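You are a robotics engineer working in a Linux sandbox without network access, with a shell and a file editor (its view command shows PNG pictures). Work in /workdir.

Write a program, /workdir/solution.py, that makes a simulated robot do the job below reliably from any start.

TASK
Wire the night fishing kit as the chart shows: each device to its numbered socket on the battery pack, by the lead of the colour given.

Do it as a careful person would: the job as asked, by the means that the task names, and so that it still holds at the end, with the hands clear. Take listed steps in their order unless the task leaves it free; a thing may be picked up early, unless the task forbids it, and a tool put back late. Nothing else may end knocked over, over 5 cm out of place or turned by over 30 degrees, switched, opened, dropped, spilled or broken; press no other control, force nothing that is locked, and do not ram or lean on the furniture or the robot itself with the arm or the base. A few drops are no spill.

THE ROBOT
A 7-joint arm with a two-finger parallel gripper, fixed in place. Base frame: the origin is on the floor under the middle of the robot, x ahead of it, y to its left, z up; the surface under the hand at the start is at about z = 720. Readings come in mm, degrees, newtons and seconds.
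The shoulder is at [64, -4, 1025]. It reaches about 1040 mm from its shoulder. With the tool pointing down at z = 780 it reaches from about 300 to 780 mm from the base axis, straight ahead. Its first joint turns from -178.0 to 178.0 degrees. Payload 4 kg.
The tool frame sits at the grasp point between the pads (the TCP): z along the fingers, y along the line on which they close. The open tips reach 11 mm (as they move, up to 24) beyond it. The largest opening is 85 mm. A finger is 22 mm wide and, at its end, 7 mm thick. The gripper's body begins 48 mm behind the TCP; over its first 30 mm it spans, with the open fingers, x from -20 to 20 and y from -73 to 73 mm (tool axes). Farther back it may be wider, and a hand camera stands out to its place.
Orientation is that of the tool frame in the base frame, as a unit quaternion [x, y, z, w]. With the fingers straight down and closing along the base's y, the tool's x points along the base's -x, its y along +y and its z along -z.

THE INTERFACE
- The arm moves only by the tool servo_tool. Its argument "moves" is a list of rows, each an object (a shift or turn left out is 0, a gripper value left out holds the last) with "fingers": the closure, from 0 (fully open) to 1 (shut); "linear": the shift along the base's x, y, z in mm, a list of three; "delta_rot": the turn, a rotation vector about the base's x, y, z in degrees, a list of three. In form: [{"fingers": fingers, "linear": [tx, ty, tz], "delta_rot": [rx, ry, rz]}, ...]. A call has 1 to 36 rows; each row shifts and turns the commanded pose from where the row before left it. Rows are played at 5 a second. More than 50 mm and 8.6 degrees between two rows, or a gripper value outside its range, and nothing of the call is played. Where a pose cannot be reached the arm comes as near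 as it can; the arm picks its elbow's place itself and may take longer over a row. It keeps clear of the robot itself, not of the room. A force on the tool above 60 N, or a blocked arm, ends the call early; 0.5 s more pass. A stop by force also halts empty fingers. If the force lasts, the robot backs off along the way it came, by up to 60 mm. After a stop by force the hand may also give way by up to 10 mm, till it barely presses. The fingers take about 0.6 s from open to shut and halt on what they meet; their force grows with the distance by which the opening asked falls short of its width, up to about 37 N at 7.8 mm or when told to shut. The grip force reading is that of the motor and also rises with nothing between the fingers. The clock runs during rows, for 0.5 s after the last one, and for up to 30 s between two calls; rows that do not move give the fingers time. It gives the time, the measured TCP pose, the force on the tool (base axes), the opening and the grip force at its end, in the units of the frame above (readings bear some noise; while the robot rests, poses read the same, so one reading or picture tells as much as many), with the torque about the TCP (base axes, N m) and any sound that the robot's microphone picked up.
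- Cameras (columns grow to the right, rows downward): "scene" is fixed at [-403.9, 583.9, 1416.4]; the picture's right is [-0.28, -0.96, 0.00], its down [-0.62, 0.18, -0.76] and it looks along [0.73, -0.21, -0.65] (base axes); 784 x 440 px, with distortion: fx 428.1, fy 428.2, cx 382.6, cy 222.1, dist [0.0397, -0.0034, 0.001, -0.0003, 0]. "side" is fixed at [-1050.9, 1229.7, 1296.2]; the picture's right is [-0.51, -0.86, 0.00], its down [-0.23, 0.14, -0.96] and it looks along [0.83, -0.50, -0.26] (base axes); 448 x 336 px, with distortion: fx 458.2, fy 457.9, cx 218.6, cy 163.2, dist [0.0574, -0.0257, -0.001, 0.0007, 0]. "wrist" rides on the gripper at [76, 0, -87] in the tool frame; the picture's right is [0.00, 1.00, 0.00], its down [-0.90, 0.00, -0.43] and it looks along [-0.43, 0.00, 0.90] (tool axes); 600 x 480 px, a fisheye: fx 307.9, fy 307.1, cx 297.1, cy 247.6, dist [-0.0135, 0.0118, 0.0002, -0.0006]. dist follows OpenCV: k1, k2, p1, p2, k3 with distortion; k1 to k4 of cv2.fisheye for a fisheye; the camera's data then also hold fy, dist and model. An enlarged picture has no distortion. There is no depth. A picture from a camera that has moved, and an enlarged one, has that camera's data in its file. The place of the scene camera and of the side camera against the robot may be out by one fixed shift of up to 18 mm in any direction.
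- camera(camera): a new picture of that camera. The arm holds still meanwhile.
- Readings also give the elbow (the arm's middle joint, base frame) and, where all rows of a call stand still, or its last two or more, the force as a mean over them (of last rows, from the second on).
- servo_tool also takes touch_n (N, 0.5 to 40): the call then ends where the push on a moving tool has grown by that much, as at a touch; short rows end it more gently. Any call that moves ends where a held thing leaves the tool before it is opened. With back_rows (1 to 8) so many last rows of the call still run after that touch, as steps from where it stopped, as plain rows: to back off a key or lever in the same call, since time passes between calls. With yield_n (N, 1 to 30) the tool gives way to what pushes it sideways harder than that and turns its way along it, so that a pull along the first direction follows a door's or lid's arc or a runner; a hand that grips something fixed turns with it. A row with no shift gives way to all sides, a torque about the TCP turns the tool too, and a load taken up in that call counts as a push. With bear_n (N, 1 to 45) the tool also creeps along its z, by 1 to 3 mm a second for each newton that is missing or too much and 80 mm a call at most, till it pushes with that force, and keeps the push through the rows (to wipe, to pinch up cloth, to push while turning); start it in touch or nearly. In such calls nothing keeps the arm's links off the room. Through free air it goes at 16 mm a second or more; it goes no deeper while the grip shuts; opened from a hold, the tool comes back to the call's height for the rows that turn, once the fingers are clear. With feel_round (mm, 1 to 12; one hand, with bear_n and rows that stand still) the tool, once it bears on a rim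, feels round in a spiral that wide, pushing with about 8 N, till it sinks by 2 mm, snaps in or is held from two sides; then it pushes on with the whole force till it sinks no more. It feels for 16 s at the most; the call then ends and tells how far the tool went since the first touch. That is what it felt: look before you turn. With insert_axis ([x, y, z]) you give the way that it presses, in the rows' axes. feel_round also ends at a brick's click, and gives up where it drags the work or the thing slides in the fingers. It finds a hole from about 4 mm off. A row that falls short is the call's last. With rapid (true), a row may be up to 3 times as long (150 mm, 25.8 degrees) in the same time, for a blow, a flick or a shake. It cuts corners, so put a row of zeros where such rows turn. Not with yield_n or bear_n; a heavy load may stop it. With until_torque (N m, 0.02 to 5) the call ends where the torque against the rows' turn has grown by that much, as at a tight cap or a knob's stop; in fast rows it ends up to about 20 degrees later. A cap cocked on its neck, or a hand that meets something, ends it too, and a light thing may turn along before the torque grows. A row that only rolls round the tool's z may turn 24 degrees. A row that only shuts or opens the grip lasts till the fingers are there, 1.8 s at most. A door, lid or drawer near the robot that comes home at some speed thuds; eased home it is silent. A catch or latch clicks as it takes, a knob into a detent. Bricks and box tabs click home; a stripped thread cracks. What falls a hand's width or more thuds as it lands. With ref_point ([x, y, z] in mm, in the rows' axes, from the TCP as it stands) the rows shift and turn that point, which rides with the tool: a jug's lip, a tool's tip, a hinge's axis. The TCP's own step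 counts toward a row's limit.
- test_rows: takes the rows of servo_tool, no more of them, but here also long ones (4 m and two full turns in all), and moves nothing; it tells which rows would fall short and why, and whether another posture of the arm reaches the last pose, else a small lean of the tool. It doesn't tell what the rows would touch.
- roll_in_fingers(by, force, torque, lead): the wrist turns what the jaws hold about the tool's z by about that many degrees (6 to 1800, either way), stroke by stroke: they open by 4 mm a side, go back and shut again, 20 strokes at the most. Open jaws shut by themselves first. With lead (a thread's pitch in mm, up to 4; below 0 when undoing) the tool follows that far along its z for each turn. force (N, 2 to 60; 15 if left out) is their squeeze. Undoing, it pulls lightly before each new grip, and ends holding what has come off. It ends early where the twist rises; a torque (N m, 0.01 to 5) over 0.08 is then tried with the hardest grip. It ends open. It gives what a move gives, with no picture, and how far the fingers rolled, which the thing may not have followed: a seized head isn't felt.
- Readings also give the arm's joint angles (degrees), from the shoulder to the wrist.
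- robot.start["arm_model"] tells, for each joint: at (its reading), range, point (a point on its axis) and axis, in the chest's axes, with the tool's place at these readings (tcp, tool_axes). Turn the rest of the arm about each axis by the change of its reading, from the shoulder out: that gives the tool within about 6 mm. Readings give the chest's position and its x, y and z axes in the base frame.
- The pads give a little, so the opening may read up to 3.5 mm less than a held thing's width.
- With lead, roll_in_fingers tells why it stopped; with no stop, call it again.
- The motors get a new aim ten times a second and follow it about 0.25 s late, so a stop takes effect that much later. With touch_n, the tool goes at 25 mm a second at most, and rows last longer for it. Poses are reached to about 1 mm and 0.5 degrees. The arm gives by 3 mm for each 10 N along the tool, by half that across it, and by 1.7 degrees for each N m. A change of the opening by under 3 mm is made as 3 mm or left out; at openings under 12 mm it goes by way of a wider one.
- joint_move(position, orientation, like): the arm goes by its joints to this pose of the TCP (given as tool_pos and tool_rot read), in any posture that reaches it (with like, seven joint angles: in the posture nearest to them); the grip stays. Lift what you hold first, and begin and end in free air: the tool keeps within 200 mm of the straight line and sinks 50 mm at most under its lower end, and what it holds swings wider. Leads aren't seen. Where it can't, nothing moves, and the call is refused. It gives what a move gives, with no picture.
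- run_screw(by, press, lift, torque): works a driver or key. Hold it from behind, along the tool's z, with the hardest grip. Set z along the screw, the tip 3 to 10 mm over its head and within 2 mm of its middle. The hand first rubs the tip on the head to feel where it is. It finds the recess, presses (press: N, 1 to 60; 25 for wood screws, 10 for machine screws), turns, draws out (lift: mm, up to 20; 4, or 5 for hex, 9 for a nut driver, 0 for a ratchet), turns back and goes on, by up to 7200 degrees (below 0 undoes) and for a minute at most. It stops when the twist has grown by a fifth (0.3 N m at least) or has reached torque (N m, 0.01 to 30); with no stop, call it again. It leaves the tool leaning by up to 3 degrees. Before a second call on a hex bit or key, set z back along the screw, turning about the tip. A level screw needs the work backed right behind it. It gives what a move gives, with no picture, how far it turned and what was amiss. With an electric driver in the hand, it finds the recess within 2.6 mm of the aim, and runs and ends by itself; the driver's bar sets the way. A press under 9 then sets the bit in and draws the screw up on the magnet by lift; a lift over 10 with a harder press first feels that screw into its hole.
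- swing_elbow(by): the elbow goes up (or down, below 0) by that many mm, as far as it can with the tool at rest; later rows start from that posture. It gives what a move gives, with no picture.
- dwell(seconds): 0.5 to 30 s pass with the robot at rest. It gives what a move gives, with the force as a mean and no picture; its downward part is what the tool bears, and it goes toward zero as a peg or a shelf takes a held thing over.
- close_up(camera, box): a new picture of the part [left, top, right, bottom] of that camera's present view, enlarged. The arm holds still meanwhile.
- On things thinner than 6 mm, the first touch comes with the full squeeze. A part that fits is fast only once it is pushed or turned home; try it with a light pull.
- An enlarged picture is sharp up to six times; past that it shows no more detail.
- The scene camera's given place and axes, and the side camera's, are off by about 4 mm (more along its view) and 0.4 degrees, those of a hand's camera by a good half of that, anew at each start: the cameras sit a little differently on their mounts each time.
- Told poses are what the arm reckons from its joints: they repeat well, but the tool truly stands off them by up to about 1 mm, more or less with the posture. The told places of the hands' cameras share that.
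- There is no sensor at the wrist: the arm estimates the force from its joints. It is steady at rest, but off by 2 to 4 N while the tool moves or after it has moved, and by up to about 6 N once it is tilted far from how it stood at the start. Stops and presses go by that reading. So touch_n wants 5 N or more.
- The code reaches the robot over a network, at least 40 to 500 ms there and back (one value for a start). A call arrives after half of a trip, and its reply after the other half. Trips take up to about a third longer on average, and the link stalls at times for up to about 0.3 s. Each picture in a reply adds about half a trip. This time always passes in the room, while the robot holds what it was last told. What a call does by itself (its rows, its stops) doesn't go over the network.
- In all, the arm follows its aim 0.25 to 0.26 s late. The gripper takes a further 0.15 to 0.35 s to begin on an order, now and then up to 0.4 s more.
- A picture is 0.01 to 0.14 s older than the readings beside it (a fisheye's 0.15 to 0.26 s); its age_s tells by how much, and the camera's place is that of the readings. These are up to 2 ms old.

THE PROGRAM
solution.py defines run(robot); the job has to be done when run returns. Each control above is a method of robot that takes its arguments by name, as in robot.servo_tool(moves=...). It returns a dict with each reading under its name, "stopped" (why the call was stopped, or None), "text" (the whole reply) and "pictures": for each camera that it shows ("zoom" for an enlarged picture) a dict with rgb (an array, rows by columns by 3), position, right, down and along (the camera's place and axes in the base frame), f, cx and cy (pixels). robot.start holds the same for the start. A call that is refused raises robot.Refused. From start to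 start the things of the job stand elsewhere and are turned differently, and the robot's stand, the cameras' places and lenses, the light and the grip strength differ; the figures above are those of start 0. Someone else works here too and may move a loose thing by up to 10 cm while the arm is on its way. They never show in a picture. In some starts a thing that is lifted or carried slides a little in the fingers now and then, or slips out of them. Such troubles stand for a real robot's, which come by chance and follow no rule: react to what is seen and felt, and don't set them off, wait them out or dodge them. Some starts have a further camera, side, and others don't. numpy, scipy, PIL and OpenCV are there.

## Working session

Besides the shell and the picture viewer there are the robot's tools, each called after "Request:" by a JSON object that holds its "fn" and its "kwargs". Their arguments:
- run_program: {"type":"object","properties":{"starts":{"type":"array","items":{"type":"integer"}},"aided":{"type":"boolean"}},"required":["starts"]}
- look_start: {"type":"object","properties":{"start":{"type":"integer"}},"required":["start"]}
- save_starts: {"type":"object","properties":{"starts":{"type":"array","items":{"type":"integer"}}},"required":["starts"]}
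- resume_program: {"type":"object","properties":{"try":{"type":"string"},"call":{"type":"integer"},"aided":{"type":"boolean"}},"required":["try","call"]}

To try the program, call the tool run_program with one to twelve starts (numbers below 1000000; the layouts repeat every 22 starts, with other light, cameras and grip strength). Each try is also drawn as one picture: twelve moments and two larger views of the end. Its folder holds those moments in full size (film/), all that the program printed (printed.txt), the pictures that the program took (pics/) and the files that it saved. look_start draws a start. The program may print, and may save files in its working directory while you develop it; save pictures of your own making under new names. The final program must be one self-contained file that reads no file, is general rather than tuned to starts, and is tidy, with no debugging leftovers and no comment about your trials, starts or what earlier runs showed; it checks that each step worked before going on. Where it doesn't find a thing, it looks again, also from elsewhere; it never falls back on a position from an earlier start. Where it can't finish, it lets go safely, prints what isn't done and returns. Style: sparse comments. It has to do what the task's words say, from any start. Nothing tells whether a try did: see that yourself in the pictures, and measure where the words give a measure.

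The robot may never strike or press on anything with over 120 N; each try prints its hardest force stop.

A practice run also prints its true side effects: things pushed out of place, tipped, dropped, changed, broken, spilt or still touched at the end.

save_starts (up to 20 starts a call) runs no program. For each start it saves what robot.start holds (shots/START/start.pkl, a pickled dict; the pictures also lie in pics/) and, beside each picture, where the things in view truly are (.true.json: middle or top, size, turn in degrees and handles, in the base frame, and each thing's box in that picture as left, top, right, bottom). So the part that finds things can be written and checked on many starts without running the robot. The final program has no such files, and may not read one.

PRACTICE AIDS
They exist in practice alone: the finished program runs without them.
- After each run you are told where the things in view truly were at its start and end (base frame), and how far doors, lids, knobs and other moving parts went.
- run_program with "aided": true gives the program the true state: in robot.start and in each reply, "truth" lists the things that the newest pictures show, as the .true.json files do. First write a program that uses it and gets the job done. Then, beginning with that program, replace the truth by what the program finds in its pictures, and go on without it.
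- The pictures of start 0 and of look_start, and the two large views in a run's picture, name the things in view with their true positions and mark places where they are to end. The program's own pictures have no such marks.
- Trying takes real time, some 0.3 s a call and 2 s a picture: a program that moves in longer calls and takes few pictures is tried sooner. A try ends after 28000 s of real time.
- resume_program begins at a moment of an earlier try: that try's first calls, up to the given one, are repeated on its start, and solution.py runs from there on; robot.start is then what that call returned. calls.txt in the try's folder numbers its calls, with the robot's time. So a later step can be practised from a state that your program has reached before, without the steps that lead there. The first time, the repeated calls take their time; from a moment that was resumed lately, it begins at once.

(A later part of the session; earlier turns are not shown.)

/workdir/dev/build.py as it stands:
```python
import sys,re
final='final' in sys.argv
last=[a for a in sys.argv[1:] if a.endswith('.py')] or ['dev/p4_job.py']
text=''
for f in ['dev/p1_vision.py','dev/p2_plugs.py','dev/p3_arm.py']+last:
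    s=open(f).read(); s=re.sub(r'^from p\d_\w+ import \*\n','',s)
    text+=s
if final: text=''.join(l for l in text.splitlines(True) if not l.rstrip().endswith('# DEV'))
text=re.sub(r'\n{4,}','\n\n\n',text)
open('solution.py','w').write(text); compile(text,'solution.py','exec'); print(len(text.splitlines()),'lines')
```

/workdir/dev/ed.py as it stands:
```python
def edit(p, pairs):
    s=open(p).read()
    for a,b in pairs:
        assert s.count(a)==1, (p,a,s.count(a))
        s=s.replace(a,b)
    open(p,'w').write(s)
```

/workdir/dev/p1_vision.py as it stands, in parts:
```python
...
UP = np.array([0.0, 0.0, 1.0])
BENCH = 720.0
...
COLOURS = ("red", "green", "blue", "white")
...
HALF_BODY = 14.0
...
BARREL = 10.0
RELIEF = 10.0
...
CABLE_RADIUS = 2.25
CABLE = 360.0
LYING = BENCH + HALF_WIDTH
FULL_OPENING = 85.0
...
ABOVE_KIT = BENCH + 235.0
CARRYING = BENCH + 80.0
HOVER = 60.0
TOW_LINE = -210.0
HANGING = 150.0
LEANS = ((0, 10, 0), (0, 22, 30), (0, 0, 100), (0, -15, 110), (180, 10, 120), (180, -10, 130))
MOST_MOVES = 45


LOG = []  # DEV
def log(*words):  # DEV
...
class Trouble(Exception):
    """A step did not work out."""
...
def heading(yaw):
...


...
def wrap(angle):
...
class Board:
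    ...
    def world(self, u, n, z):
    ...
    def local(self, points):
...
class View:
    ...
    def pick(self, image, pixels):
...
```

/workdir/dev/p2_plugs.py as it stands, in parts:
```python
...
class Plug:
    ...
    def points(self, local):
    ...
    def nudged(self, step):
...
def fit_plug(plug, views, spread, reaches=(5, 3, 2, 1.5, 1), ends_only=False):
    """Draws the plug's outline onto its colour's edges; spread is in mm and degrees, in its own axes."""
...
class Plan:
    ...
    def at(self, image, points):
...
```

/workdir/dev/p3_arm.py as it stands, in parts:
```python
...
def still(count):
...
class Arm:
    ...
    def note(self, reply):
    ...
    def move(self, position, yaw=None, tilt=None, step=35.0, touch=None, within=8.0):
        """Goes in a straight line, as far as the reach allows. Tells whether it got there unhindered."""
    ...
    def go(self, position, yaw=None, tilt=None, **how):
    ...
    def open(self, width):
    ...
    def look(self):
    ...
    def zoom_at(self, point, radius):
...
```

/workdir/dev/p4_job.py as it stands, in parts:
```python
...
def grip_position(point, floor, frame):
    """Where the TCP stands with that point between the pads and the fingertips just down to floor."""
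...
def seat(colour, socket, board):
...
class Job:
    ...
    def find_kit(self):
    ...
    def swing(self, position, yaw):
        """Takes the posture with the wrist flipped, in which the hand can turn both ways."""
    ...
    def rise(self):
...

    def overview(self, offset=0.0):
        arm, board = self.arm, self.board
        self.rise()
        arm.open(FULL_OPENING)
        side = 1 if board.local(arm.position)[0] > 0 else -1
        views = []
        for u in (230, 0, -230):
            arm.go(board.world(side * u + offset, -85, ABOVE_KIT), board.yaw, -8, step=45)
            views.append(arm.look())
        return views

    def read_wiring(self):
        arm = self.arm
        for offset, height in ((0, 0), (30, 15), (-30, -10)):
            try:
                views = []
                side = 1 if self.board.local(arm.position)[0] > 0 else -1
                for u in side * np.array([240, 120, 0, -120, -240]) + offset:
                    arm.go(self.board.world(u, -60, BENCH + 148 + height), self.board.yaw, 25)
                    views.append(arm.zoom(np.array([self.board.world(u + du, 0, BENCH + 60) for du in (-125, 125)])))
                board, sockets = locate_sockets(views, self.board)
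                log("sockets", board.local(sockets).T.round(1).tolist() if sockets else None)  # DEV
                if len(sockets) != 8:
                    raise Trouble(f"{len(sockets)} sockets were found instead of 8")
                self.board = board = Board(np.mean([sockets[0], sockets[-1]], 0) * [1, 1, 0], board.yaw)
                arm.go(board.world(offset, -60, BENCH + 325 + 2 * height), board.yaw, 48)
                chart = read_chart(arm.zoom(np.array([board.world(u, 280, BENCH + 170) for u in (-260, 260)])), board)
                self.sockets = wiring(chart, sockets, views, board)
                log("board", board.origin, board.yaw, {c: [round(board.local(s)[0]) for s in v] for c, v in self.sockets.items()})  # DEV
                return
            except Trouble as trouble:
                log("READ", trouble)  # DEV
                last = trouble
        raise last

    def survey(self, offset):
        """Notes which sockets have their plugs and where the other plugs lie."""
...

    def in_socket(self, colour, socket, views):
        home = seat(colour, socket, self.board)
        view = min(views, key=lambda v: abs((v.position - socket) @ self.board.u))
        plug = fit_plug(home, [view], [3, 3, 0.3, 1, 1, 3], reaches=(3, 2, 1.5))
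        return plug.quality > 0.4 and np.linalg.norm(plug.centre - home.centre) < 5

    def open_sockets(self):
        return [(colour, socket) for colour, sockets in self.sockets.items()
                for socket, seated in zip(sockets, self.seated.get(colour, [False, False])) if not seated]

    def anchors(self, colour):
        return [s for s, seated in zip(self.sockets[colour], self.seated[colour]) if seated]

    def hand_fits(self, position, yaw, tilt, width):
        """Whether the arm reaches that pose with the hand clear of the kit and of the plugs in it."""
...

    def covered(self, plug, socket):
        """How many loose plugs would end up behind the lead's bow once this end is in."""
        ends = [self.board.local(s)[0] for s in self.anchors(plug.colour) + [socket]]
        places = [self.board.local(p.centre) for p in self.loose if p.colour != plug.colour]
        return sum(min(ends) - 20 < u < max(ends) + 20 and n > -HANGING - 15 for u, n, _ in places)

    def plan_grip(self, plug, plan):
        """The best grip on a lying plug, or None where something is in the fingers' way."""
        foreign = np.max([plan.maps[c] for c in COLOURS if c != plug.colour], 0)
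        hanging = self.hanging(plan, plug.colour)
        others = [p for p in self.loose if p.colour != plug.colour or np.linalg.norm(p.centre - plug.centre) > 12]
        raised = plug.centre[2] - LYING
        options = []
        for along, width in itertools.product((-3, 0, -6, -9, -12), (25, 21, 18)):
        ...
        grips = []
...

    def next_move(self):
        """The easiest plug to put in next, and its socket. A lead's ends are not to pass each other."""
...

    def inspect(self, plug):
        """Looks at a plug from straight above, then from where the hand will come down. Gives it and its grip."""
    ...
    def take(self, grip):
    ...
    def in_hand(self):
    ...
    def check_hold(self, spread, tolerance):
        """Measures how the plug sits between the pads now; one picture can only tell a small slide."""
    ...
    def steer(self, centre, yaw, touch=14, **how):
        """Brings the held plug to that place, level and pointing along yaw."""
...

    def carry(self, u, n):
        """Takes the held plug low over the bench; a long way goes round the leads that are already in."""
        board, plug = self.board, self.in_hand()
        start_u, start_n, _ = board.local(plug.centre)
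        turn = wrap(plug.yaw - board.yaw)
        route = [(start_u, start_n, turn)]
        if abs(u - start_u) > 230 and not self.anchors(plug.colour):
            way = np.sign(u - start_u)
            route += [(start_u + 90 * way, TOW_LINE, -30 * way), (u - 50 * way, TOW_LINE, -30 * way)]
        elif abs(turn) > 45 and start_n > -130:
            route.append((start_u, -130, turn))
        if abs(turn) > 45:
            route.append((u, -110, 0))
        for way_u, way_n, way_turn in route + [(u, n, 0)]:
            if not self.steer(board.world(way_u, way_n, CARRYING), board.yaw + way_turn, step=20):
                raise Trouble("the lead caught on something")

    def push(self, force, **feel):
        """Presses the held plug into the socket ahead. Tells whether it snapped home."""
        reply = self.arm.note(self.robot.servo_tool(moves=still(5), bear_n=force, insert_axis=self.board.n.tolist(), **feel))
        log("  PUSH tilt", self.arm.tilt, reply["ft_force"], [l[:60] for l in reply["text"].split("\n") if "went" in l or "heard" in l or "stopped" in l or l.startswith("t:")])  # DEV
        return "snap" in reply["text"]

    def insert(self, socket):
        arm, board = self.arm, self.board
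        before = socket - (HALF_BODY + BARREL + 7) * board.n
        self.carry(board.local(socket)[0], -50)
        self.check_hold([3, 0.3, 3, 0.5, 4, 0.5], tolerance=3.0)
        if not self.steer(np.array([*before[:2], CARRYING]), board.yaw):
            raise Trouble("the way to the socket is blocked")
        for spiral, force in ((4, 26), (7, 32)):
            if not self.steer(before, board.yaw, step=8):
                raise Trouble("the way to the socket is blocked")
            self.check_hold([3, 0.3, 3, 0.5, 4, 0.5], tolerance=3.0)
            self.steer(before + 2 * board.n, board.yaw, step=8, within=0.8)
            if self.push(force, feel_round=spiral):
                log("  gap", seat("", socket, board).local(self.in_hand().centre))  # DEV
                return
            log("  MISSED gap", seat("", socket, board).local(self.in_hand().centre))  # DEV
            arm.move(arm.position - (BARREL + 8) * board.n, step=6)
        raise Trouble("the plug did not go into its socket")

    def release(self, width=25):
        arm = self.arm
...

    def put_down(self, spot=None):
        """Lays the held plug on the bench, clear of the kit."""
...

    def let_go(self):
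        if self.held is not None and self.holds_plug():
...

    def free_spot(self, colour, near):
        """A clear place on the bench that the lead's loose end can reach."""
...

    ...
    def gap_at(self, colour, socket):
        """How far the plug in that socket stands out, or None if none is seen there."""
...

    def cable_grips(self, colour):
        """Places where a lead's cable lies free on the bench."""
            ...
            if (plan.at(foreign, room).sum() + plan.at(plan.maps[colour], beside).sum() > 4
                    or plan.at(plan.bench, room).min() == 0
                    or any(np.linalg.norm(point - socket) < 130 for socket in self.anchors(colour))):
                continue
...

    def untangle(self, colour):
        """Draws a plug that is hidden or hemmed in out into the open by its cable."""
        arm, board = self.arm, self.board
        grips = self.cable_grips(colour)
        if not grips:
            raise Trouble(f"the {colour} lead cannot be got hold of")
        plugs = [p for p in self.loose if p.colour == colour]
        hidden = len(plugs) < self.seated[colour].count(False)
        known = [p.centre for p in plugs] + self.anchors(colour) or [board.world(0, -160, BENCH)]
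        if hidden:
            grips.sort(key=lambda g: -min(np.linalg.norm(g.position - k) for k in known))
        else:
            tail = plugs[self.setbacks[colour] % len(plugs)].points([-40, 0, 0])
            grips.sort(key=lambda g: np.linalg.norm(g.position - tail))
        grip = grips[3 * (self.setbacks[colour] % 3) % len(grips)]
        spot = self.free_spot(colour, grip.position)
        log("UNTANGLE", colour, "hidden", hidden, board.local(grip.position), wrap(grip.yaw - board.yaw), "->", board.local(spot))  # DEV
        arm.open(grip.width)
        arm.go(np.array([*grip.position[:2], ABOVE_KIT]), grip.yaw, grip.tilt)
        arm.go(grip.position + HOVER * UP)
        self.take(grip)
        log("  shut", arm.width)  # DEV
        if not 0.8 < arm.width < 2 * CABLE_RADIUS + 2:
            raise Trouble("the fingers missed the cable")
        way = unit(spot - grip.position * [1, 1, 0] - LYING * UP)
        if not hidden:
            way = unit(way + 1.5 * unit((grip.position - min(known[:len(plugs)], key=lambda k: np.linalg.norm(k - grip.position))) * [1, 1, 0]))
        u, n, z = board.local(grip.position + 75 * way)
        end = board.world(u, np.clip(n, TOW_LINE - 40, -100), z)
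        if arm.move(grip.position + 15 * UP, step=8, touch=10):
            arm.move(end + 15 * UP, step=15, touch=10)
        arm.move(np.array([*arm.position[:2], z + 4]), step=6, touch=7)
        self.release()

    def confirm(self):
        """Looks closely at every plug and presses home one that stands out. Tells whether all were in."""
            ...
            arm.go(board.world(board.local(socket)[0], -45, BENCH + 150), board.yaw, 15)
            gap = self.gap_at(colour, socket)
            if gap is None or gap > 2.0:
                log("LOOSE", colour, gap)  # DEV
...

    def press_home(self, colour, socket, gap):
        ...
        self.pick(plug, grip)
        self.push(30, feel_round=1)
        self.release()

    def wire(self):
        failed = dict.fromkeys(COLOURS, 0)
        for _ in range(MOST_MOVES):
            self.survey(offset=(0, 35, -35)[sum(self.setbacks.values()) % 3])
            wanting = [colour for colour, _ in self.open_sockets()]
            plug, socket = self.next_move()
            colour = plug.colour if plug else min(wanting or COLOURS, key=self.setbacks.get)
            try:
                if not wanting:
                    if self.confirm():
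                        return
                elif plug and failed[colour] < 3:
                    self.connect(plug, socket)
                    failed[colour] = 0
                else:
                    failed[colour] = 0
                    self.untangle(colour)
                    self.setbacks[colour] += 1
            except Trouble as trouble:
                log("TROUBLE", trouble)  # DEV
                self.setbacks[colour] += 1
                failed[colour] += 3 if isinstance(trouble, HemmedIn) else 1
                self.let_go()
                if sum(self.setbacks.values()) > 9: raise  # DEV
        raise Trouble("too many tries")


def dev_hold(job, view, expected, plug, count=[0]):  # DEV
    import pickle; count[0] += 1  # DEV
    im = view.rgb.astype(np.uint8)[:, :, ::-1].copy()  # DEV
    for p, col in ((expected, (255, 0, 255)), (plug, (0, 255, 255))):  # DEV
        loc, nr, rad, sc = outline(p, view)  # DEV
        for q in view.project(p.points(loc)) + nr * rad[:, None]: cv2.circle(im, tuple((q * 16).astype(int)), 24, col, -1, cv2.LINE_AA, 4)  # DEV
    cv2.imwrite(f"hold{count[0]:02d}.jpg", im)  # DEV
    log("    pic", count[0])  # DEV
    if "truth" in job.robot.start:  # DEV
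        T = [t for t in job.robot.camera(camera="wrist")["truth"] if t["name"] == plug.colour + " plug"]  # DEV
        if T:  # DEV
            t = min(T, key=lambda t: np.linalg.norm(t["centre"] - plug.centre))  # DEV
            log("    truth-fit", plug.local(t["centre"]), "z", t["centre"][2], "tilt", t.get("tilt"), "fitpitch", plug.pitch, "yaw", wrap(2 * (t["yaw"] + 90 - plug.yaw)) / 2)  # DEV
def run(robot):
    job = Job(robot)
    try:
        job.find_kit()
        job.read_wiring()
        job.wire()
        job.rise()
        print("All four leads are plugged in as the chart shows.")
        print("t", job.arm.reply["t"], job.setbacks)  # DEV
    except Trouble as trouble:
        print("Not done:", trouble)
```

```bash
cd /workdir && grep -B5 -A8 MISSED runs/015_start{13,18,16}/log.txt | grep -v "  pic" | cut -d/ -f2- | cut -c1-260
```

```text
015_start13/log.txt-    truth-fit [-3.  -0.3  0.9] z 801.0 tilt 87 fitpitch -1.03 yaw -0.24
015_start13/log.txt-  hold [ 0.1  0.  -0.2] pitch -0.41 q 0.95
015_start13/log.txt-    truth-fit [-2.6 -0.3  1.4] z 772.0 tilt 88 fitpitch -0.29 yaw -0.16
015_start13/log.txt-  PUSH tilt 2.29 [-1.3, 0.0, -1.0] ['t: 512.2', 'the tool went since the first touch: [6.6, 0.1, 3.1]', 'stopped in row 5: it sank and bears again, or is held from t']
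015_start13/log.txt:  MISSED gap [-1.7  0.4  1.1]
015_start13/log.txt-  hold [-0.2 -0.  -0.2] pitch 0.11 q 0.98
015_start13/log.txt-    truth-fit [-2.7 -0.3  2. ] z 772.0 tilt 89 fitpitch 0.18 yaw -0.26
015_start13/log.txt-  PUSH tilt 1.83 [-1.1, 1.5, -0.3] ['t: 526.3', 'the tool went since the first touch: [9.1, 0.1, 1.8]', 'stopped in row 5: it sank and bears again, or is held from t']
015_start13/log.txt:  MISSED gap [ 0.6  0.5 -0.1]
015_start13/log.txt-TROUBLE the plug did not go into its socket
015_start13/log.txt-SURVEY t 551.9 {'g': '--', 'b': 'XX', 'w': 'XX', 'r': 'XX'} ['g(167,-99,-4,q1.00)', 'g(-119,-160,66,q1.00)']
015_start13/log.txt-MOVE green [166.9 -99.4 726.5] -> [167.5   0.  771.2]
015_start13/log.txt-  seen [166.6 -99.5 727.6] yaw -3.99 pitch -3.46 q 1.0
015_start13/log.txt-    truth-fit [-0.9  0.2 -0.7] z 727.0 tilt 90 fitpitch -3.46 yaw -0.1
015_start13/log.txt-  grip [-6.6  0.  20.2] tilt 9.99 w 25 cost 0 True
015_start13/log.txt-  down [ 0.6 -0.3 -0. ] [1.0, 0.4, -1.8]
--
015_start18/log.txt-    truth-fit [-0.6  0.  -0.2] z 800.0 tilt 91 fitpitch -0.42 yaw 0.15
015_start18/log.txt-  hold [ 0.2  0.  -0.3] pitch -0.3 q 0.95
015_start18/log.txt-    truth-fit [-1.1  0.3 -0.1] z 770.0 tilt 91 fitpitch -0.15 yaw 0.19
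015_start18/log.txt-  PUSH tilt 10.27 [-5.5, -6.7, 3.1] ['t: 124.3', 'the tool went since the first touch: [3.8, 1.6, 0.9]']
015_start18/log.txt:  MISSED gap [-2.   0.1 -0.2]
015_start18/log.txt-  hold [ 0.2  0.  -0.6] pitch -0.88 q 0.92
015_start18/log.txt-    truth-fit [-1.4 -0.2  0.9] z 771.0 tilt 90 fitpitch -1.09 yaw 0.25
015_start18/log.txt-  PUSH tilt 7.21 [-0.4, -1.0, 1.4] ['t: 136.0', 'the tool went since the first touch: [5.8, 6.2, 1.4]', 'heard: snap', 'stopped in row 5: it sank and bears again, or is held from t']
015_start18/log.txt-  gap [ 2.4  0.5 -0.3]
015_start18/log.txt-  seated [0.9 0.5 0. ] q 0.88
015_start18/log.txt-    truth-fit [ 0.2 -0.1  0.5] z 771.0 tilt 88 fitpitch -0.01 yaw 0.11
--
015_start18/log.txt-    truth-fit [-2.   0.2  0.3] z 801.0 tilt 91 fitpitch -0.28 yaw 0.31
015_start18/log.txt-  hold [ 0.2  0.  -0.2] pitch -0.28 q 0.99
015_start18/log.txt-    truth-fit [-1.1 -0.1  0.8] z 771.0 tilt 91 fitpitch 0.07 yaw 0.18
015_start18/log.txt-  PUSH tilt 10.27 [-14.6, 4.4, 1.3] ['t: 698.7', 'the tool went since the first touch: [2.9, 2.0, 0.1]']
015_start18/log.txt:  MISSED gap [-1.7 -0.5 -1.3]
015_start18/log.txt-  hold [ 0.2  0.  -0.1] pitch -0.03 q 0.97
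015_start18/log.txt-    truth-fit [-1.6 -0.1  1.3] z 772.0 tilt 91 fitpitch -0.23 yaw 0.05
015_start18/log.txt-  PUSH tilt 6.12 [-0.5, 0.4, 2.7] ['t: 712.2', 'the tool went since the first touch: [5.6, 6.3, 1.5]', 'heard: snap', 'stopped in row 5: it sank and bears again, or is held from t']
015_start18/log.txt-  gap [ 2.4  0.3 -0.7]
015_start18/log.txt-  seated [1.3 0.  0. ] q 1.0
015_start18/log.txt-    truth-fit [-1.1  0.6  0.7] z 771.0 tilt 87 fitpitch -0.01 yaw -0.06
--
015_start16/log.txt-    truth-fit [-3.   0.1  0.8] z 800.0 tilt 91 fitpitch -0.68 yaw -0.01
015_start16/log.txt-  hold [0.1 0.  0. ] pitch 0.03 q 1.0
015_start16/log.txt-    truth-fit [-2.7  0.4  0.7] z 772.0 tilt 91 fitpitch 0.04 yaw -0.1
015_start16/log.txt-  PUSH tilt 11.02 [-8.0, 2.4, 1.6] ['t: 624.3', 'the tool went since the first touch: [3.2, -0.4, -0.1]']
015_start16/log.txt:  MISSED gap [-1.8 -0.3 -1.8]
015_start16/log.txt-  hold [-0.2  0.  -0.2] pitch -0.03 q 1.0
015_start16/log.txt-    truth-fit [-3.5 -0.   0.6] z 771.0 tilt 91 fitpitch 0.01 yaw -0.0
015_start16/log.txt-  PUSH tilt 5.03 [-1.1, -1.4, -1.8] ['t: 640.7', 'the tool went since the first touch: [9.2, 0.3, 2.3]', 'heard: snap', 'stopped in row 5: it sank and bears again, or is held from t']
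015_start16/log.txt-  gap [ 1.8 -0.7 -0.2]
015_start16/log.txt-  seated [-0.  -0.4 -0. ] q 0.98
015_start16/log.txt-    truth-fit [-1.4 -0.2 -0. ] z 771.0 tilt 88 fitpitch -0.01 yaw 0.5
```

View /workdir/runs/015_start4/film.png

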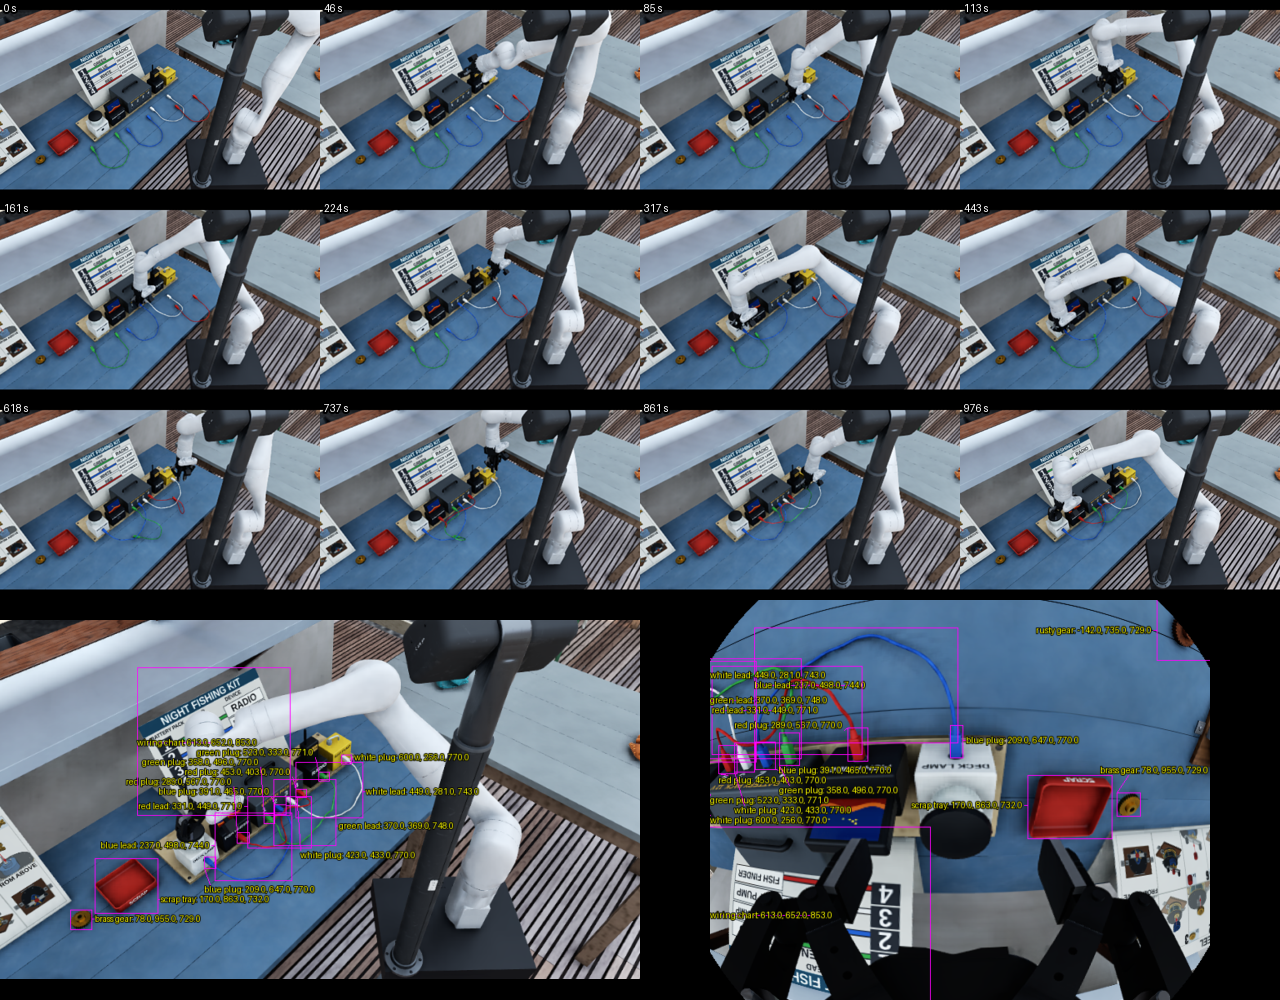

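```bash
cd /workdir && grep -B22 -m1 MISSED runs/015_start13/log.txt | cut -c1-200; awk '$1>485 && $1<535' runs/015_start13/joints.txt | cut -c1-160; echo; grep -v "  pic" runs/015_start4/log.txt | grep -vE "truth-fit|  down|  shut" | cut -c1-210 | sed -n 30,130p
```

```text
  gap [ 1.8  0.3 -1.4]
  seated [ 0.2  0.5 -0. ] q 1.0
    pic 30
    truth-fit [-0.9 -0.6 -0.8] z 771.0 tilt 88 fitpitch -0.02 yaw -0.17
SURVEY t 444.5 {'g': '--', 'b': 'XX', 'w': 'XX', 'r': 'XX'} ['g(-334,-55,-29,q1.00)', 'g(-192,-98,-32,q1.00)']
MOVE green [-192.2  -97.7  726.5] -> [167.5   0.  771.2]
  seen [-193.3  -97.8  727.9] yaw -31.61 pitch -6.35 q 1.0
    pic 31
    truth-fit [-0.9 -0.2 -1. ] z 727.0 tilt 86 fitpitch -6.35 yaw -0.49
  grip [-3.6  0.  20.2] tilt 9.99 w 21 cost 14 True
  down [-0.3 -0.1  0.6] [0.2, 0.1, 0.1]
  shut 13.2 26.9 [1.1, 0.7, 0.1]
  hold [ 0.2  0.1 -0. ] pitch -0.66 q 0.79
    pic 32
    truth-fit [-1.6 -0.1  0.5] z 727.0 tilt 87 fitpitch -0.67 yaw -0.21
  hold [ 0.5  0.  -0.2] pitch -0.85 q 0.96
    pic 33
    truth-fit [-3.  -0.3  0.9] z 801.0 tilt 87 fitpitch -1.03 yaw -0.24
  hold [ 0.1  0.  -0.2] pitch -0.41 q 0.95
    pic 34
    truth-fit [-2.6 -0.3  1.4] z 772.0 tilt 88 fitpitch -0.29 yaw -0.16
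  PUSH tilt 2.29 [-1.3, 0.0, -1.0] ['t: 512.2', 'the tool went since the first touch: [6.6, 0.1, 3.1]', 'stopped in row 5: it sank and bears again, or is held from t']
  MISSED gap [-1.7  0.4  1.1]
490.6 [406.  66. 821.] -30 11 [-8.4, 29.2, -34.9, 129.1, -125.0, -30.9, -101.0] [259.0, -36.1, 1394.0] [1.5, 2.3, -0.9]
498.4 [566.  15. 821.] 0 11 [-27.5, 45.8, -46.9, 103.0, -127.4, -42.7, -46.1] [321.0, -145.0, 1321.0] [-0.8, -1.4, -1.0]
501.1 [584.  15. 821.] 0 12 [-27.1, 47.3, -47.3, 100.8, -125.3, -43.2, -46.9] [329.2, -146.0, 1314.0] [0.1, 1.7, -0.4]
503.3 [584.  15. 792.] 0 12 [-25.8, 49.7, -44.5, 101.7, -122.5, -39.8, -49.3] [343.0, -144.9, 1300.1] [0.6, 0.3, 1.1]
505.4 [585.  15. 792.] 0 12 [-25.8, 49.8, -44.6, 101.4, -122.7, -40.1, -49.0] [344.1, -145.0, 1300.0] [0.6, 0.6, 0.2]
512.2 [603.  15. 794.] 0 2 [-24.2, 56.3, -48.2, 86.4, -132.1, -56.8, -36.6] [373.9, -149.2, 1262.0] [-1.3, 0.0, -1.0]
514.2 [586.  15. 794.] 0 2 [-25.1, 54.8, -48.2, 90.2, -131.8, -55.0, -38.2] [366.1, -152.2, 1271.0] [0.6, -0.4, -1.1]
515.7 [583.  15. 791.] 0 12 [-25.2, 49.3, -43.6, 102.2, -122.4, -39.2, -49.6] [342.8, -141.0, 1303.0] [-0.5, 0.2, -0.1]
517.8 [586.  14. 793.] 0 12 [-25.4, 49.4, -43.9, 101.6, -122.7, -39.6, -49.1] [343.0, -142.1, 1301.9] [0.2, 0.9, -1.4]
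519.1 [586.  16. 792.] 0 12 [-25.0, 49.4, -43.6, 101.7, -122.6, -39.5, -49.8] [344.0, -140.1, 1302.1] [1.1, 1.3, -1.5]
526.3 [605.  16. 793.] 0 2 [-23.1, 56.5, -47.2, 85.2, -132.6, -57.6, -36.8] [376.9, -142.9, 1260.9] [-1.1, 1.5, -0.3]
528.2 [588.  16. 793.] 0 2 [-24.3, 55.1, -47.5, 88.8, -132.7, -55.9, -38.0] [368.9, -147.9, 1268.9] [0.7, 0.4, -1.1]
532.3 [520.  15. 821.] 0 12 [-28.8, 40.6, -45.5, 113.4, -124.5, -35.6, -52.7] [293.0, -136.1, 1347.0] [-0.5, 0.7, -1.5]

  seen [177.  -71.7 728.4] yaw 0.06 pitch -3.42 q 1.0
  grip [-6.6  0.  20.2] tilt 9.99 w 25 cost 0 True
  hold [ 0.8 -0.   0.1] pitch -0.16 q 1.0
  hold [-0.  0. -0.] pitch 0.06 q 0.87
  hold [ 0.2  0.  -0.2] pitch -0.23 q 0.99
  CAUGHT 0.02
  PUSH tilt 5.81 [-1.3, -1.8, 1.1] ['t: 223.9', 'the tool went since the first touch: [5.9, 5.1, 1.6]', 'heard: snap', 'stopped in row 5: it sank and bears again, or is held from t']
  gap [ 0.6 -0.  -0.2]
  seated [-0.6  0.2 -0. ] q 0.98
SURVEY t 240.6 {'g': '--', 'b': 'X-', 'w': 'XX', 'r': '--'} ['g(-234,-53,-10,q1.00)', 'g(-376,-27,-8,q1.00)', 'b(-169,-74,1,q1.00)', 'r(187,-108,-16,q1.00)', 'r(288,-190,-12,q0.98)']
MOVE blue [-169.4  -74.4  726.5] -> [-278.     0.   771.5]
  seen [-170.2  -75.4  727.5] yaw 0.6 pitch -3.12 q 0.99
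  grip [-6.6  0.  20.2] tilt 9.99 w 25 cost 0 True
  hold [0.5 0.  0. ] pitch -0.27 q 0.79
  hold [ 0.4  0.  -0.2] pitch -0.62 q 1.0
  hold [-0.2 -0.  -0.4] pitch -0.12 q 0.99
  PUSH tilt 10.33 [-10.5, -4.0, 3.8] ['t: 301.2', 'the tool went since the first touch: [2.8, 1.6, -0.1]']
  MISSED gap [-1.7 -0.6 -2.2]
  hold [0.3 0.  0.3] pitch 0.16 q 1.0
  PUSH tilt 6.01 [-2.0, -3.3, 3.2] ['t: 312.6', 'the tool went since the first touch: [6.5, 7.1, 2.0]', 'heard: snap', 'stopped in row 5: it sank and bears again, or is held from t']
  gap [ 2.4 -0.2 -0.7]
  seated [ 1.   0.1 -0. ] q 0.99
SURVEY t 329.7 {'g': '--', 'b': 'XX', 'w': 'XX', 'r': '--'} ['g(-233,-53,-10,q1.00)', 'g(-376,-27,-8,q1.00)', 'r(188,-109,-16,q1.00)', 'r(289,-191,-12,q0.94)']
MOVE green [-233.4  -52.9  726.5] -> [167.5   0.  771. ]
  seen [-234.5  -53.4  727.8] yaw -9.6 pitch -3.41 q 1.0
  grip [-12.6   0.   20.2] tilt 9.99 w 25 cost 12 True
  hold [0.7 0.  0.1] pitch -0.1 q 1.0
  STOPPED stopped in row 7: the force on the tool changed by as much as was asked; the commanded pose now lies on the row's line, as far along as the tool got short by [-21.8 -68.6   0.1] force [5.0, 4.2, -1.8]
TROUBLE the lead caught on something
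  STOPPED stopped in row 15: the force on the tool changed by as much as was asked; the commanded pose now lies on the row's line, as far along as the tool got short by [-2.5 -2.  -4.9] force [2.1, 1.2, 1.2]
SURVEY t 387.9 {'g': '--', 'b': 'X-', 'w': 'XX', 'r': '--'} ['g(-174,-136,-32,q1.00)', 'g(-375,-28,1,q1.00)', 'b(-194,-201,65,q1.00)', 'r(187,-109,-15,q1.00)', 'r(289,-191,-9,q0.95)']
MOVE blue [-193.9 -201.4  726.5] -> [-278.     0.   771.5]
  seen [-195.8 -201.3  728.5] yaw 63.58 pitch -3.07 q 0.96
  grip [-6.4 -0.6 19.5] tilt 6.93 w 25 cost 0 True
  hold [-0.4 -0.  -0. ] pitch 0.06 q 0.8
  hold [-0.1  0.  -0.1] pitch 0.13 q 1.0
  hold [ 0.1  0.  -0.1] pitch 0.07 q 1.0
  PUSH tilt 2.54 [-0.9, -1.8, 0.5] ['t: 443.0', 'the tool went since the first touch: [6.2, 7.2, 3.0]', 'heard: snap', 'stopped in row 5: it sank and bears again, or is held from t']
  gap [ 0.8 -0.1  0.9]
  seated [ 1.2 -0.  -0. ] q 1.0
SURVEY t 459.8 {'g': '--', 'b': 'XX', 'w': 'XX', 'r': '--'} ['g(-374,-28,1,q0.99)', 'g(-174,-135,-34,q0.82)', 'r(187,-109,-15,q1.00)', 'r(289,-191,-10,q0.97)']
MOVE red [ 288.8 -190.9  726.5] -> [ 68.3  -0.  771. ]
  seen [ 287.4 -189.   725.9] yaw -9.94 pitch -1.53 q 1.0
  grip [-12.6   0.   20.2] tilt 9.98 w 25 cost 12 True
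  hold [ 0.6 -0.   0.1] pitch -0.17 q 0.97
  hold [ 0.3  0.  -0.1] pitch -0.35 q 1.0
  hold [ 0.4 -0.  -0.3] pitch -0.57 q 0.94
  PUSH tilt 6.96 [-0.5, -1.3, -0.7] ['t: 511.2', 'the tool went since the first touch: [5.5, 5.7, 1.7]', 'heard: snap', 'stopped in row 5: it sank and bears again, or is held from t']
  gap [ 1.9  0.  -0.2]
  seated [0.8 0.2 0. ] q 1.0
SURVEY t 528.4 {'g': '--', 'b': 'XX', 'w': 'XX', 'r': 'X-'} ['g(-375,-27,1,q0.99)', 'g(-174,-135,-34,q0.81)', 'r(187,-109,-16,q0.99)']
MOVE green [-374.8  -27.1  726.5] -> [-64.1  -0.  771.1]
  seen [-374.   -27.6  727.5] yaw -0.36 pitch -2.31 q 1.0
  grip [-7.2  0.  24. ] tilt 9.99 w 18 cost 54 True
  hold [ 0.7 -0.   0.1] pitch -0.12 q 1.0
  hold [-0.2 -0.  -0.4] pitch -0.23 q 0.95
  hold [ 0.   0.  -0.1] pitch -0.1 q 0.96
  PUSH tilt 3.56 [-1.3, -2.1, -0.4] ['t: 594.1', 'the tool went since the first touch: [6.5, 7.3, 2.8]', 'heard: snap', 'stopped in row 5: it sank and bears again, or is held from t']
  gap [ 1.3 -0.5  0.7]
  seated [ 1.  -0.1  0. ] q 1.0
SURVEY t 611.1 {'g': 'X-', 'b': 'XX', 'w': 'XX', 'r': 'X-'} ['g(-170,-137,34,q0.81)', 'r(187,-109,-15,q1.00)']
UNTANGLE red hidden False [ 164.  -162.   744.6] -35.17 -> [ 168.  -186.   726.5]
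SURVEY t 652.0 {'g': 'X-', 'b': 'XX', 'w': 'XX', 'r': 'X-'} ['g(-169,-138,34,q0.77)', 'r(185,-193,-57,q1.00)']
MOVE red [ 185.3 -192.9  726.5] -> [-166.2   -0.   771.3]
  seen [ 185.  -192.6  727.6] yaw -55.82 pitch -3.65 q 1.0
  grip [-6.6  0.  20.2] tilt 9.99 w 25 cost 0 True
  hold [ 0.4  0.  -0. ] pitch -0.81 q 1.0
  hold [ 0.2 -0.  -0.1] pitch -0.21 q 0.99
  hold [ 0.  0. -0.] pitch 0.08 q 0.97
  PUSH tilt 6.95 [-0.6, -1.2, 0.3] ['t: 716.2', 'the tool went since the first touch: [6.5, 7.1, 1.7]', 'heard: snap', 'stopped in row 5: it sank and bears again, or is held from t']
  gap [ 1.8 -0.4 -0.3]
  seated [ 1.  -0.6  0. ] q 1.0
SURVEY t 732.8 {'g': 'X-', 'b': 'XX', 'w': 'XX', 'r': 'XX'} ['g(-169,-138,34,q0.77)']
UNTANGLE green hidden False [-185.  -187.   744.6] 24.08 -> [-185.  -194.   726.5]
  STOPPED stopped in row 6: the force on the tool changed by as much as was asked; the commanded pose now lies on the row's line, as far along as the tool got short by [ 0.2 -0.2 -3.5] force [-0.5, 0.2, 1.8]
TROUBLE the fingers missed the cable
SURVEY t 765.9 {'g': 'X-', 'b': 'XX', 'w': 'XX', 'r': 'XX'} ['g(-125,-114,-22,q0.92)']
UNTANGLE green hidden False [-211.  -167.   744.6] 50.8 -> [-216.  -179.   726.5]
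SURVEY t 809.0 {'g': 'X-', 'b': 'XX', 'w': 'XX', 'r': 'XX'} ['g(-194,-196,-84,q1.00)']
MOVE green [-194.1 -196.   726.5] -> [167.5   0.  771. ]
  seen [-196.2 -196.8  730.3] yaw -85.23 pitch 0.57 q 0.6
  grip [-6.6  1.1 20.3] tilt 10.57 w 25 cost 0 True
  hold [-1.4  0.  -0.2] pitch -0.96 q 0.6
  hold [ 1.5 -0.  -0.6] pitch -2.92 q 1.0
  hold [ 0.6 -0.  -0.4] pitch -1.14 q 0.98
  PUSH tilt 8.95 [-1.1, -2.0, 0.1] ['t: 874.0', 'the tool went since the first touch: [6.7, 6.8, 3.1]', 'heard: snap', 'stopped in row 5: it sank and bears again, or is held from t']
  gap [-1.2  0.2  2.5]
  seated [0.7 0.  0. ] q 1.0
SURVEY t 890.7 {'g': 'XX', 'b': 'XX', 'w': 'XX', 'r': 'XX'} []
  seated [ 1.5  0.4 -0. ] q 1.0
  seated [ 0.6 -1.3  0. ] q 1.0
  seated [-1.8  0.7 -0. ] q 0.99
  seated [-2.2  0.5 -0. ] q 0.84
LOOSE blue 2.17
  hold [ 0.2  0.  -0. ] pitch -0.7 q 0.79
  CAUGHT 0.06
  PUSH tilt 7.18 [-5.3, -4.9, -2.6] ['t: 933.1', 'the tool went since the first touch: [2.2, 2.6, 1.1]']
SURVEY t 949.7 {'g': 'XX', 'b': 'XX', 'w': 'XX', 'r': 'XX'} []
  seated [-1.   1.4 -0. ] q 0.9
  seated [1.  0.2 0. ] q 1.0
  seated [ 0.5  0.6 -0. ] q 1.0
```

```bash
cd /workdir && python3 - <<'EOF'
import sys,re; sys.path.insert(0,'dev')
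from ed import edit
p='dev/p4_job.py'
s=open(p).read()
def swap(start,end,new):
    global s
    i=s.index(start); j=s.index(end,i+1) if end else len(s)
    s=s[:i]+new+s[j:]
swap('    def overview(','    def read_wiring(','''    def overview(self, offset=0.0):
        arm, board = self.arm, self.board
        self.rise()
        arm.open(FULL_OPENING)
        side = 1 if board.local(arm.position)[0] > 0 else -1
        views = []
        for u in (230, 0, -230):
            place = board.world(side * u + offset, -85, ABOVE_KIT)
            if not arm.move(place, board.yaw, -8, step=45):
                self.swing(board.world(0, -170, BENCH + 280), board.yaw)
                arm.go(place, board.yaw, -8)
            views.append(arm.look())
        return views

''')
swap('    def in_socket(','    def open_sockets(','''    def in_socket(self, colour, socket, views):
        view = min(views, key=lambda v: abs((v.position - socket) @ self.board.u))
        return self.gap(colour, socket, view) is not None

    def gap(self, colour, socket, view):
        """How far the plug in that socket stands out, or None if none is seen there."""
        home = seat(colour, socket, self.board)
        plug = max((fit_plug(home.nudged([-out, 0, 0, 0, 0, 0]), [view], [4, 2, 0.2, 2, 0.5, 3], reaches=(4, 2, 1.5, 1))
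                    for out in (0, 6)), key=lambda fit: fit.quality)
        along, aside, _ = home.local(plug.centre)
        if view.dist is None: log("  seated", home.local(plug.centre), "q", plug.quality); dev_hold(self, view, home, plug)  # DEV
        return -along if plug.quality > 0.4 and abs(aside) < 5 and -BARREL - 1 < along < 5 else None

''')
swap('    def covered(','    def plan_grip(','''    def behind_bow(self, ends, points):
        """Whether these points lie between the board and the bow of a lead that joins the two sockets."""
        (first, _, _), (second, _, _) = self.board.local(ends)
        u, n, _ = np.moveaxis(self.board.local(points), -1, 0)
        stub = 2 * HALF_BODY + RELIEF
        return np.hypot((2 * u - first - second) / (abs(first - second) + 30), np.minimum(n + stub, 0) / (BOW - stub)) < 1

    def bows(self):
        return [sockets for colour, sockets in self.sockets.items() if all(self.seated[colour])]

    def fenced_in(self, points):
        return sum((self.behind_bow(ends, points) for ends in self.bows()), np.zeros(np.shape(points)[:-1])) > 0

''')
swap('    def next_move(','    def inspect(','''    def socket_for(self, plug):
        """The socket that a loose plug is to go in, and a cost. A lead's ends are not to pass each other."""
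        u = self.board.u
        sockets = sorted((s for c, s in self.open_sockets() if c == plug.colour), key=lambda s: s @ u)
        twins = [p for p in self.loose if p.colour == plug.colour and p is not plug]
        if len(sockets) == 1:
            return sockets[0], 0
        if not twins:
            return max(sockets, key=lambda s: np.linalg.norm(s - plug.centre)), 500
        side = np.sign((plug.centre - twins[0].centre) @ u)
        socket = sockets[int(side > 0)]
        return socket, 1500 * (side * (socket - twins[0].centre) @ u < 20)

    def trapped(self, plug, bows):
        """Whether the plug could only get to its socket by winding its cable round another lead."""
        socket, _ = self.socket_for(plug)
        return any(self.behind_bow(ends, plug.centre) and not self.behind_bow(ends, socket) for ends in bows)

    def next_move(self):
        """The easiest plug to put in next, and its socket."""
        moves = []
        for plug in self.loose:
            grip = self.plan_grip(plug, self.plan)
            if grip is None or self.trapped(plug, self.bows()):
                continue
            socket, cost = self.socket_for(plug)
            cost += np.linalg.norm(socket - plug.centre) + 3 * grip.cost + 150 * self.setbacks[plug.colour]
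            if self.anchors(plug.colour):
                ends = self.sockets[plug.colour]
                cost += sum(300 * self.behind_bow(ends, p.centre) + 700 * self.trapped(p, [ends])
                            for p in self.loose if p is not plug)
            moves.append((cost, plug, socket))
        return min(moves, key=lambda move: move[0], default=(0, None, None))[1:]

''')
swap('    def carry(','    def release(','''    def carry(self, u, n):
        """Takes the held plug low over the bench, round the outside of the leads that are already in."""
        board, plug = self.board, self.in_hand()
        start_u, start_n, _ = board.local(plug.centre)
        turn, way = wrap(plug.yaw - board.yaw), np.sign(u - start_u)
        passed = [s for c in COLOURS if c != plug.colour for s in self.anchors(c)
                  if min(u, start_u) < board.local(s)[0] < max(u, start_u)]
        route = [(start_u, start_n, turn)]
        if abs(u - start_u) > (140 if passed else 230) and not self.fenced_in(plug.centre):
            line = -BOW - 20 if self.anchors(plug.colour) else TOW_LINE
            route += [(start_u + 70 * way, line, -30 * way), (u - 60 * way, line, -30 * way)]
        elif abs(turn) > 45 and start_n > -130 and not self.fenced_in(plug.centre):
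            route.append((start_u, -130, turn))
        if abs(turn) > 45:
            route.append((u, -110, 0))
        for way_u, way_n, way_turn in route + [(u, n, 0)]:
            if not self.steer(board.world(way_u, way_n, CARRYING), board.yaw + way_turn, step=20):
                raise Trouble("the lead caught on something")

    def push(self, socket, spiral):
        """Feels for the socket's mouth with the held plug, then presses it home. Tells whether it snapped."""
        arm, ahead = self.arm, self.board.n
        felt = arm.note(self.robot.servo_tool(moves=still(8), bear_n=10, feel_round=spiral, insert_axis=ahead.tolist()))
        gap = (socket - self.in_hand().centre) @ ahead - HALF_BODY
        log("  FELT gap", seat("", socket, self.board).local(self.in_hand().centre), "tilt", arm.tilt, felt["ft_force"], [l[:60] for l in felt["text"].split("\\n") if "went" in l or "heard" in l or "stopped" in l or l.startswith("t:")])  # DEV
        if gap > BARREL - 2.5:
            return False
        pushed = arm.note(self.robot.servo_tool(moves=[{"linear": ahead.tolist()}] * int(max(gap, 0) + 6) + still(2), touch_n=26))
        log("  PUSH gap", seat("", socket, self.board).local(self.in_hand().centre), "tilt", arm.tilt, pushed["ft_force"], [l[:60] for l in pushed["text"].split("\\n") if "went" in l or "heard" in l or "stopped" in l or l.startswith("t:")])  # DEV
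        load = -np.dot(pushed["ft_force"], ahead)
        if load > 8:
            arm.note(self.robot.servo_tool(moves=[{"linear": (-GIVE * (load - 5) * ahead).tolist()}] + still(2)))
            log("  eased", seat("", socket, self.board).local(self.in_hand().centre), arm.reply["ft_force"])  # DEV
        return "snap" in felt["text"] + pushed["text"]

    def insert(self, socket):
        arm, board = self.arm, self.board
        before = socket - (HALF_BODY + BARREL + 7) * board.n
        self.carry(board.local(socket)[0], -50)
        self.check_hold(SLIDE, tolerance=3.0)
        if not self.steer(np.array([*before[:2], CARRYING]), board.yaw):
            raise Trouble("the way to the socket is blocked")
        for spiral in (4, 7):
            if not self.steer(before, board.yaw, step=8):
                raise Trouble("the way to the socket is blocked")
            self.check_hold(SLIDE, tolerance=3.0)
            self.steer(before + 2 * board.n, board.yaw, step=8, within=0.8)
            if self.push(socket, spiral):
                return
            log("  MISSED")  # DEV
            arm.move(arm.position - (BARREL + 8) * board.n, step=6)
        raise Trouble("the plug did not go into its socket")

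''')
swap('    def put_down(','    def let_go(','''    def put_down(self):
        """Lays the held plug on a clear part of the bench, or where it is if it has not been lifted."""
        arm, board, plug = self.arm, self.board, self.in_hand()
        if plug.centre[2] > LYING + 25:
            u, n, _ = board.local(plug.centre)
            spot = self.free_spot(plug.colour, plug.centre)
            if self.steer(board.world(u, min(n, -60), CARRYING), plug.yaw, step=15):
                self.steer(np.array([*spot[:2], CARRYING]), board.yaw, step=20)
        floor = grip_position(arm.position, BENCH + 1.2, arm.rotation)[2]
        drop = min(arm.position[2] - floor, self.in_hand().centre[2] - LYING)
        arm.move(arm.position - drop * UP, step=6, touch=7)
        self.release()

''')
swap('    def free_spot(','    def cable_grips(','''    def freedom(self, colour):
        """A score for each spot of the bench as a place to leave a part of that lead."""
        plan = self.plan
        taken = (np.max([plan.maps[c] for c in COLOURS if c != colour], 0) > 0.5) | (plan.bench == 0)
        taken |= self.fenced_in(plan.points)
        score = np.minimum(cv2.distanceTransform((~taken).astype(np.uint8), cv2.DIST_L2, 3), 40) - 50 * taken
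        u, n, _ = np.moveaxis(self.board.local(plan.points), -1, 0)
        score -= 2 * np.maximum(abs(n + 175) - 60, 0) + np.maximum(abs(u) - 330, 0)
        for socket in self.anchors(colour):
            score -= np.maximum(np.linalg.norm(plan.points - socket, axis=-1) - 0.8 * CABLE, 0)
        return score

    def free_spot(self, colour, near):
        score = self.freedom(colour) - 0.1 * np.linalg.norm(self.plan.points - near, axis=-1)
        return self.plan.points[np.unravel_index(score.argmax(), score.shape)]

    def connect(self, plug, socket):
        log("MOVE", plug.colour, self.board.local(plug.centre), "->", self.board.local(socket))  # DEV
        plug, grip = self.inspect(plug)
        self.pick(plug, grip)
        if grip.direct:
            self.insert(socket)
            self.release()
        else:
            self.steer(np.array([*plug.centre[:2], CARRYING]), plug.yaw, step=20)
            self.put_down()

''')
swap('    def untangle(','    def confirm(','''    def untangle(self, colour):
        """Draws a plug that is hidden or hemmed in out into the open by its cable."""
        arm, plan = self.arm, self.plan
        grips = self.cable_grips(colour)
        if not grips:
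            raise Trouble(f"the {colour} lead cannot be got hold of")
        plugs = [p for p in self.loose if p.colour == colour]
        turn = self.setbacks[colour]
        if len(plugs) < self.seated[colour].count(False):
            known = [p.centre for p in plugs] + self.anchors(colour) or [self.board.world(0, -160, BENCH)]
            grips.sort(key=lambda g: -min(np.linalg.norm(g.position - k) for k in known))
            plug = None
        else:
            plug = plugs[turn % len(plugs)]
            grips.sort(key=lambda g: np.linalg.norm(g.position - plug.points([-40, 0, 0])))
        grip = grips[2 * (turn % 3) % len(grips)]
        ends = grip.position + np.array([far * heading(yaw) for far in (70, 110) for yaw in range(0, 360, 10)])
        score = plan.at(self.freedom(colour).astype(np.float32), ends)
        if plug:
            score += 0.7 * np.minimum(np.linalg.norm(ends - plug.centre, axis=-1) - np.linalg.norm(grip.position - plug.centre), 90)
        end = ends[score.argmax()]
        log("UNTANGLE", colour, "hidden", plug is None, self.board.local(grip.position), wrap(grip.yaw - self.board.yaw), "->", self.board.local(end))  # DEV
        arm.open(grip.width)
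        arm.go(np.array([*grip.position[:2], ABOVE_KIT]), grip.yaw, grip.tilt)
        arm.go(grip.position + HOVER * UP)
        self.take(grip)
        log("  shut", arm.width)  # DEV
        if not 0.8 < arm.width < 2 * CABLE_RADIUS + 2:
            raise Trouble("the fingers missed the cable")
        if arm.move(grip.position + 10 * UP, step=8, touch=10):
            arm.move(end + 10 * UP, step=15, touch=10)
        arm.move(np.array([*arm.position[:2], end[2] + 4]), step=6, touch=7)
        self.release()

''')
swap('    def wire(','def dev_hold(','''    def wire(self):
        failed = dict.fromkeys(COLOURS, 0)
        for _ in range(MOST_MOVES):
            self.survey(offset=(0, 35, -35)[sum(self.setbacks.values()) % 3])
            wanting = [colour for colour, _ in self.open_sockets()]
            plug, socket = self.next_move()
            colour = plug.colour if plug else min(wanting or COLOURS, key=self.setbacks.get)
            try:
                if not wanting:
                    if self.confirm():
                        return
                elif plug and failed[colour] < 3:
                    self.connect(plug, socket)
                    failed[colour] = 0
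                else:
                    failed[colour] = 0
                    self.untangle(colour)
                    self.setbacks[colour] += 1
            except Trouble as trouble:
                log("TROUBLE", trouble)  # DEV
                self.setbacks[colour] += 1
                failed[colour] += 3 if isinstance(trouble, HemmedIn) else 1
                self.let_go()
                if sum(self.setbacks.values()) > 12: raise  # DEV
        raise Trouble("too many tries")

    def withdraw(self):
        try:
            if self.held is not None:
                self.let_go()
            self.rise()
        except (Trouble, self.robot.Refused):
            print("The hand could not be raised clear of the kit.")

    def unfinished(self):
        if not self.sockets:
            return "no lead is plugged in"
        colours = sorted({colour for colour, _ in self.open_sockets()})
        return f"an end of these leads is still loose: {', '.join(colours)}" if colours else "a plug may not be fully home"


''')
swap('def run(robot):',None,'''def run(robot):
    job = Job(robot)
    try:
        job.find_kit()
        job.read_wiring()
        job.wire()
        print("All four leads are plugged in as the chart shows.")
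    except (Trouble, robot.Refused) as trouble:
        print(f"Not done ({trouble}): {job.unfinished()}.")
    job.withdraw()
    print("t", job.arm.reply["t"], job.setbacks)  # DEV
''')
open(p,'w').write(s)
edit(p,[
("""            gap = self.gap_at(colour, socket)
            if gap is None or gap > 2.0:""","""            gap = self.gap(colour, socket, arm.zoom_at(socket - HALF_BODY * board.n, 35))
            if gap is None or gap > 2.5:"""),
("self.push(30, feel_round=1)","self.push(socket, 1)"),
("""                    or plan.at(plan.bench, room).min() == 0
""","""                    or plan.at(plan.bench, room).min() == 0 or self.fenced_in(room).any()
"""),
])
edit('dev/p1_vision.py',[("HANGING = 150.0\n","HANGING = 150.0\nBOW = 155.0\nGIVE = 0.15\nSLIDE = (3, 0.3, 3, 0.5, 4, 0.5)\n")])
EOF
python3 dev/build.py
```

```text
1306 lines
```

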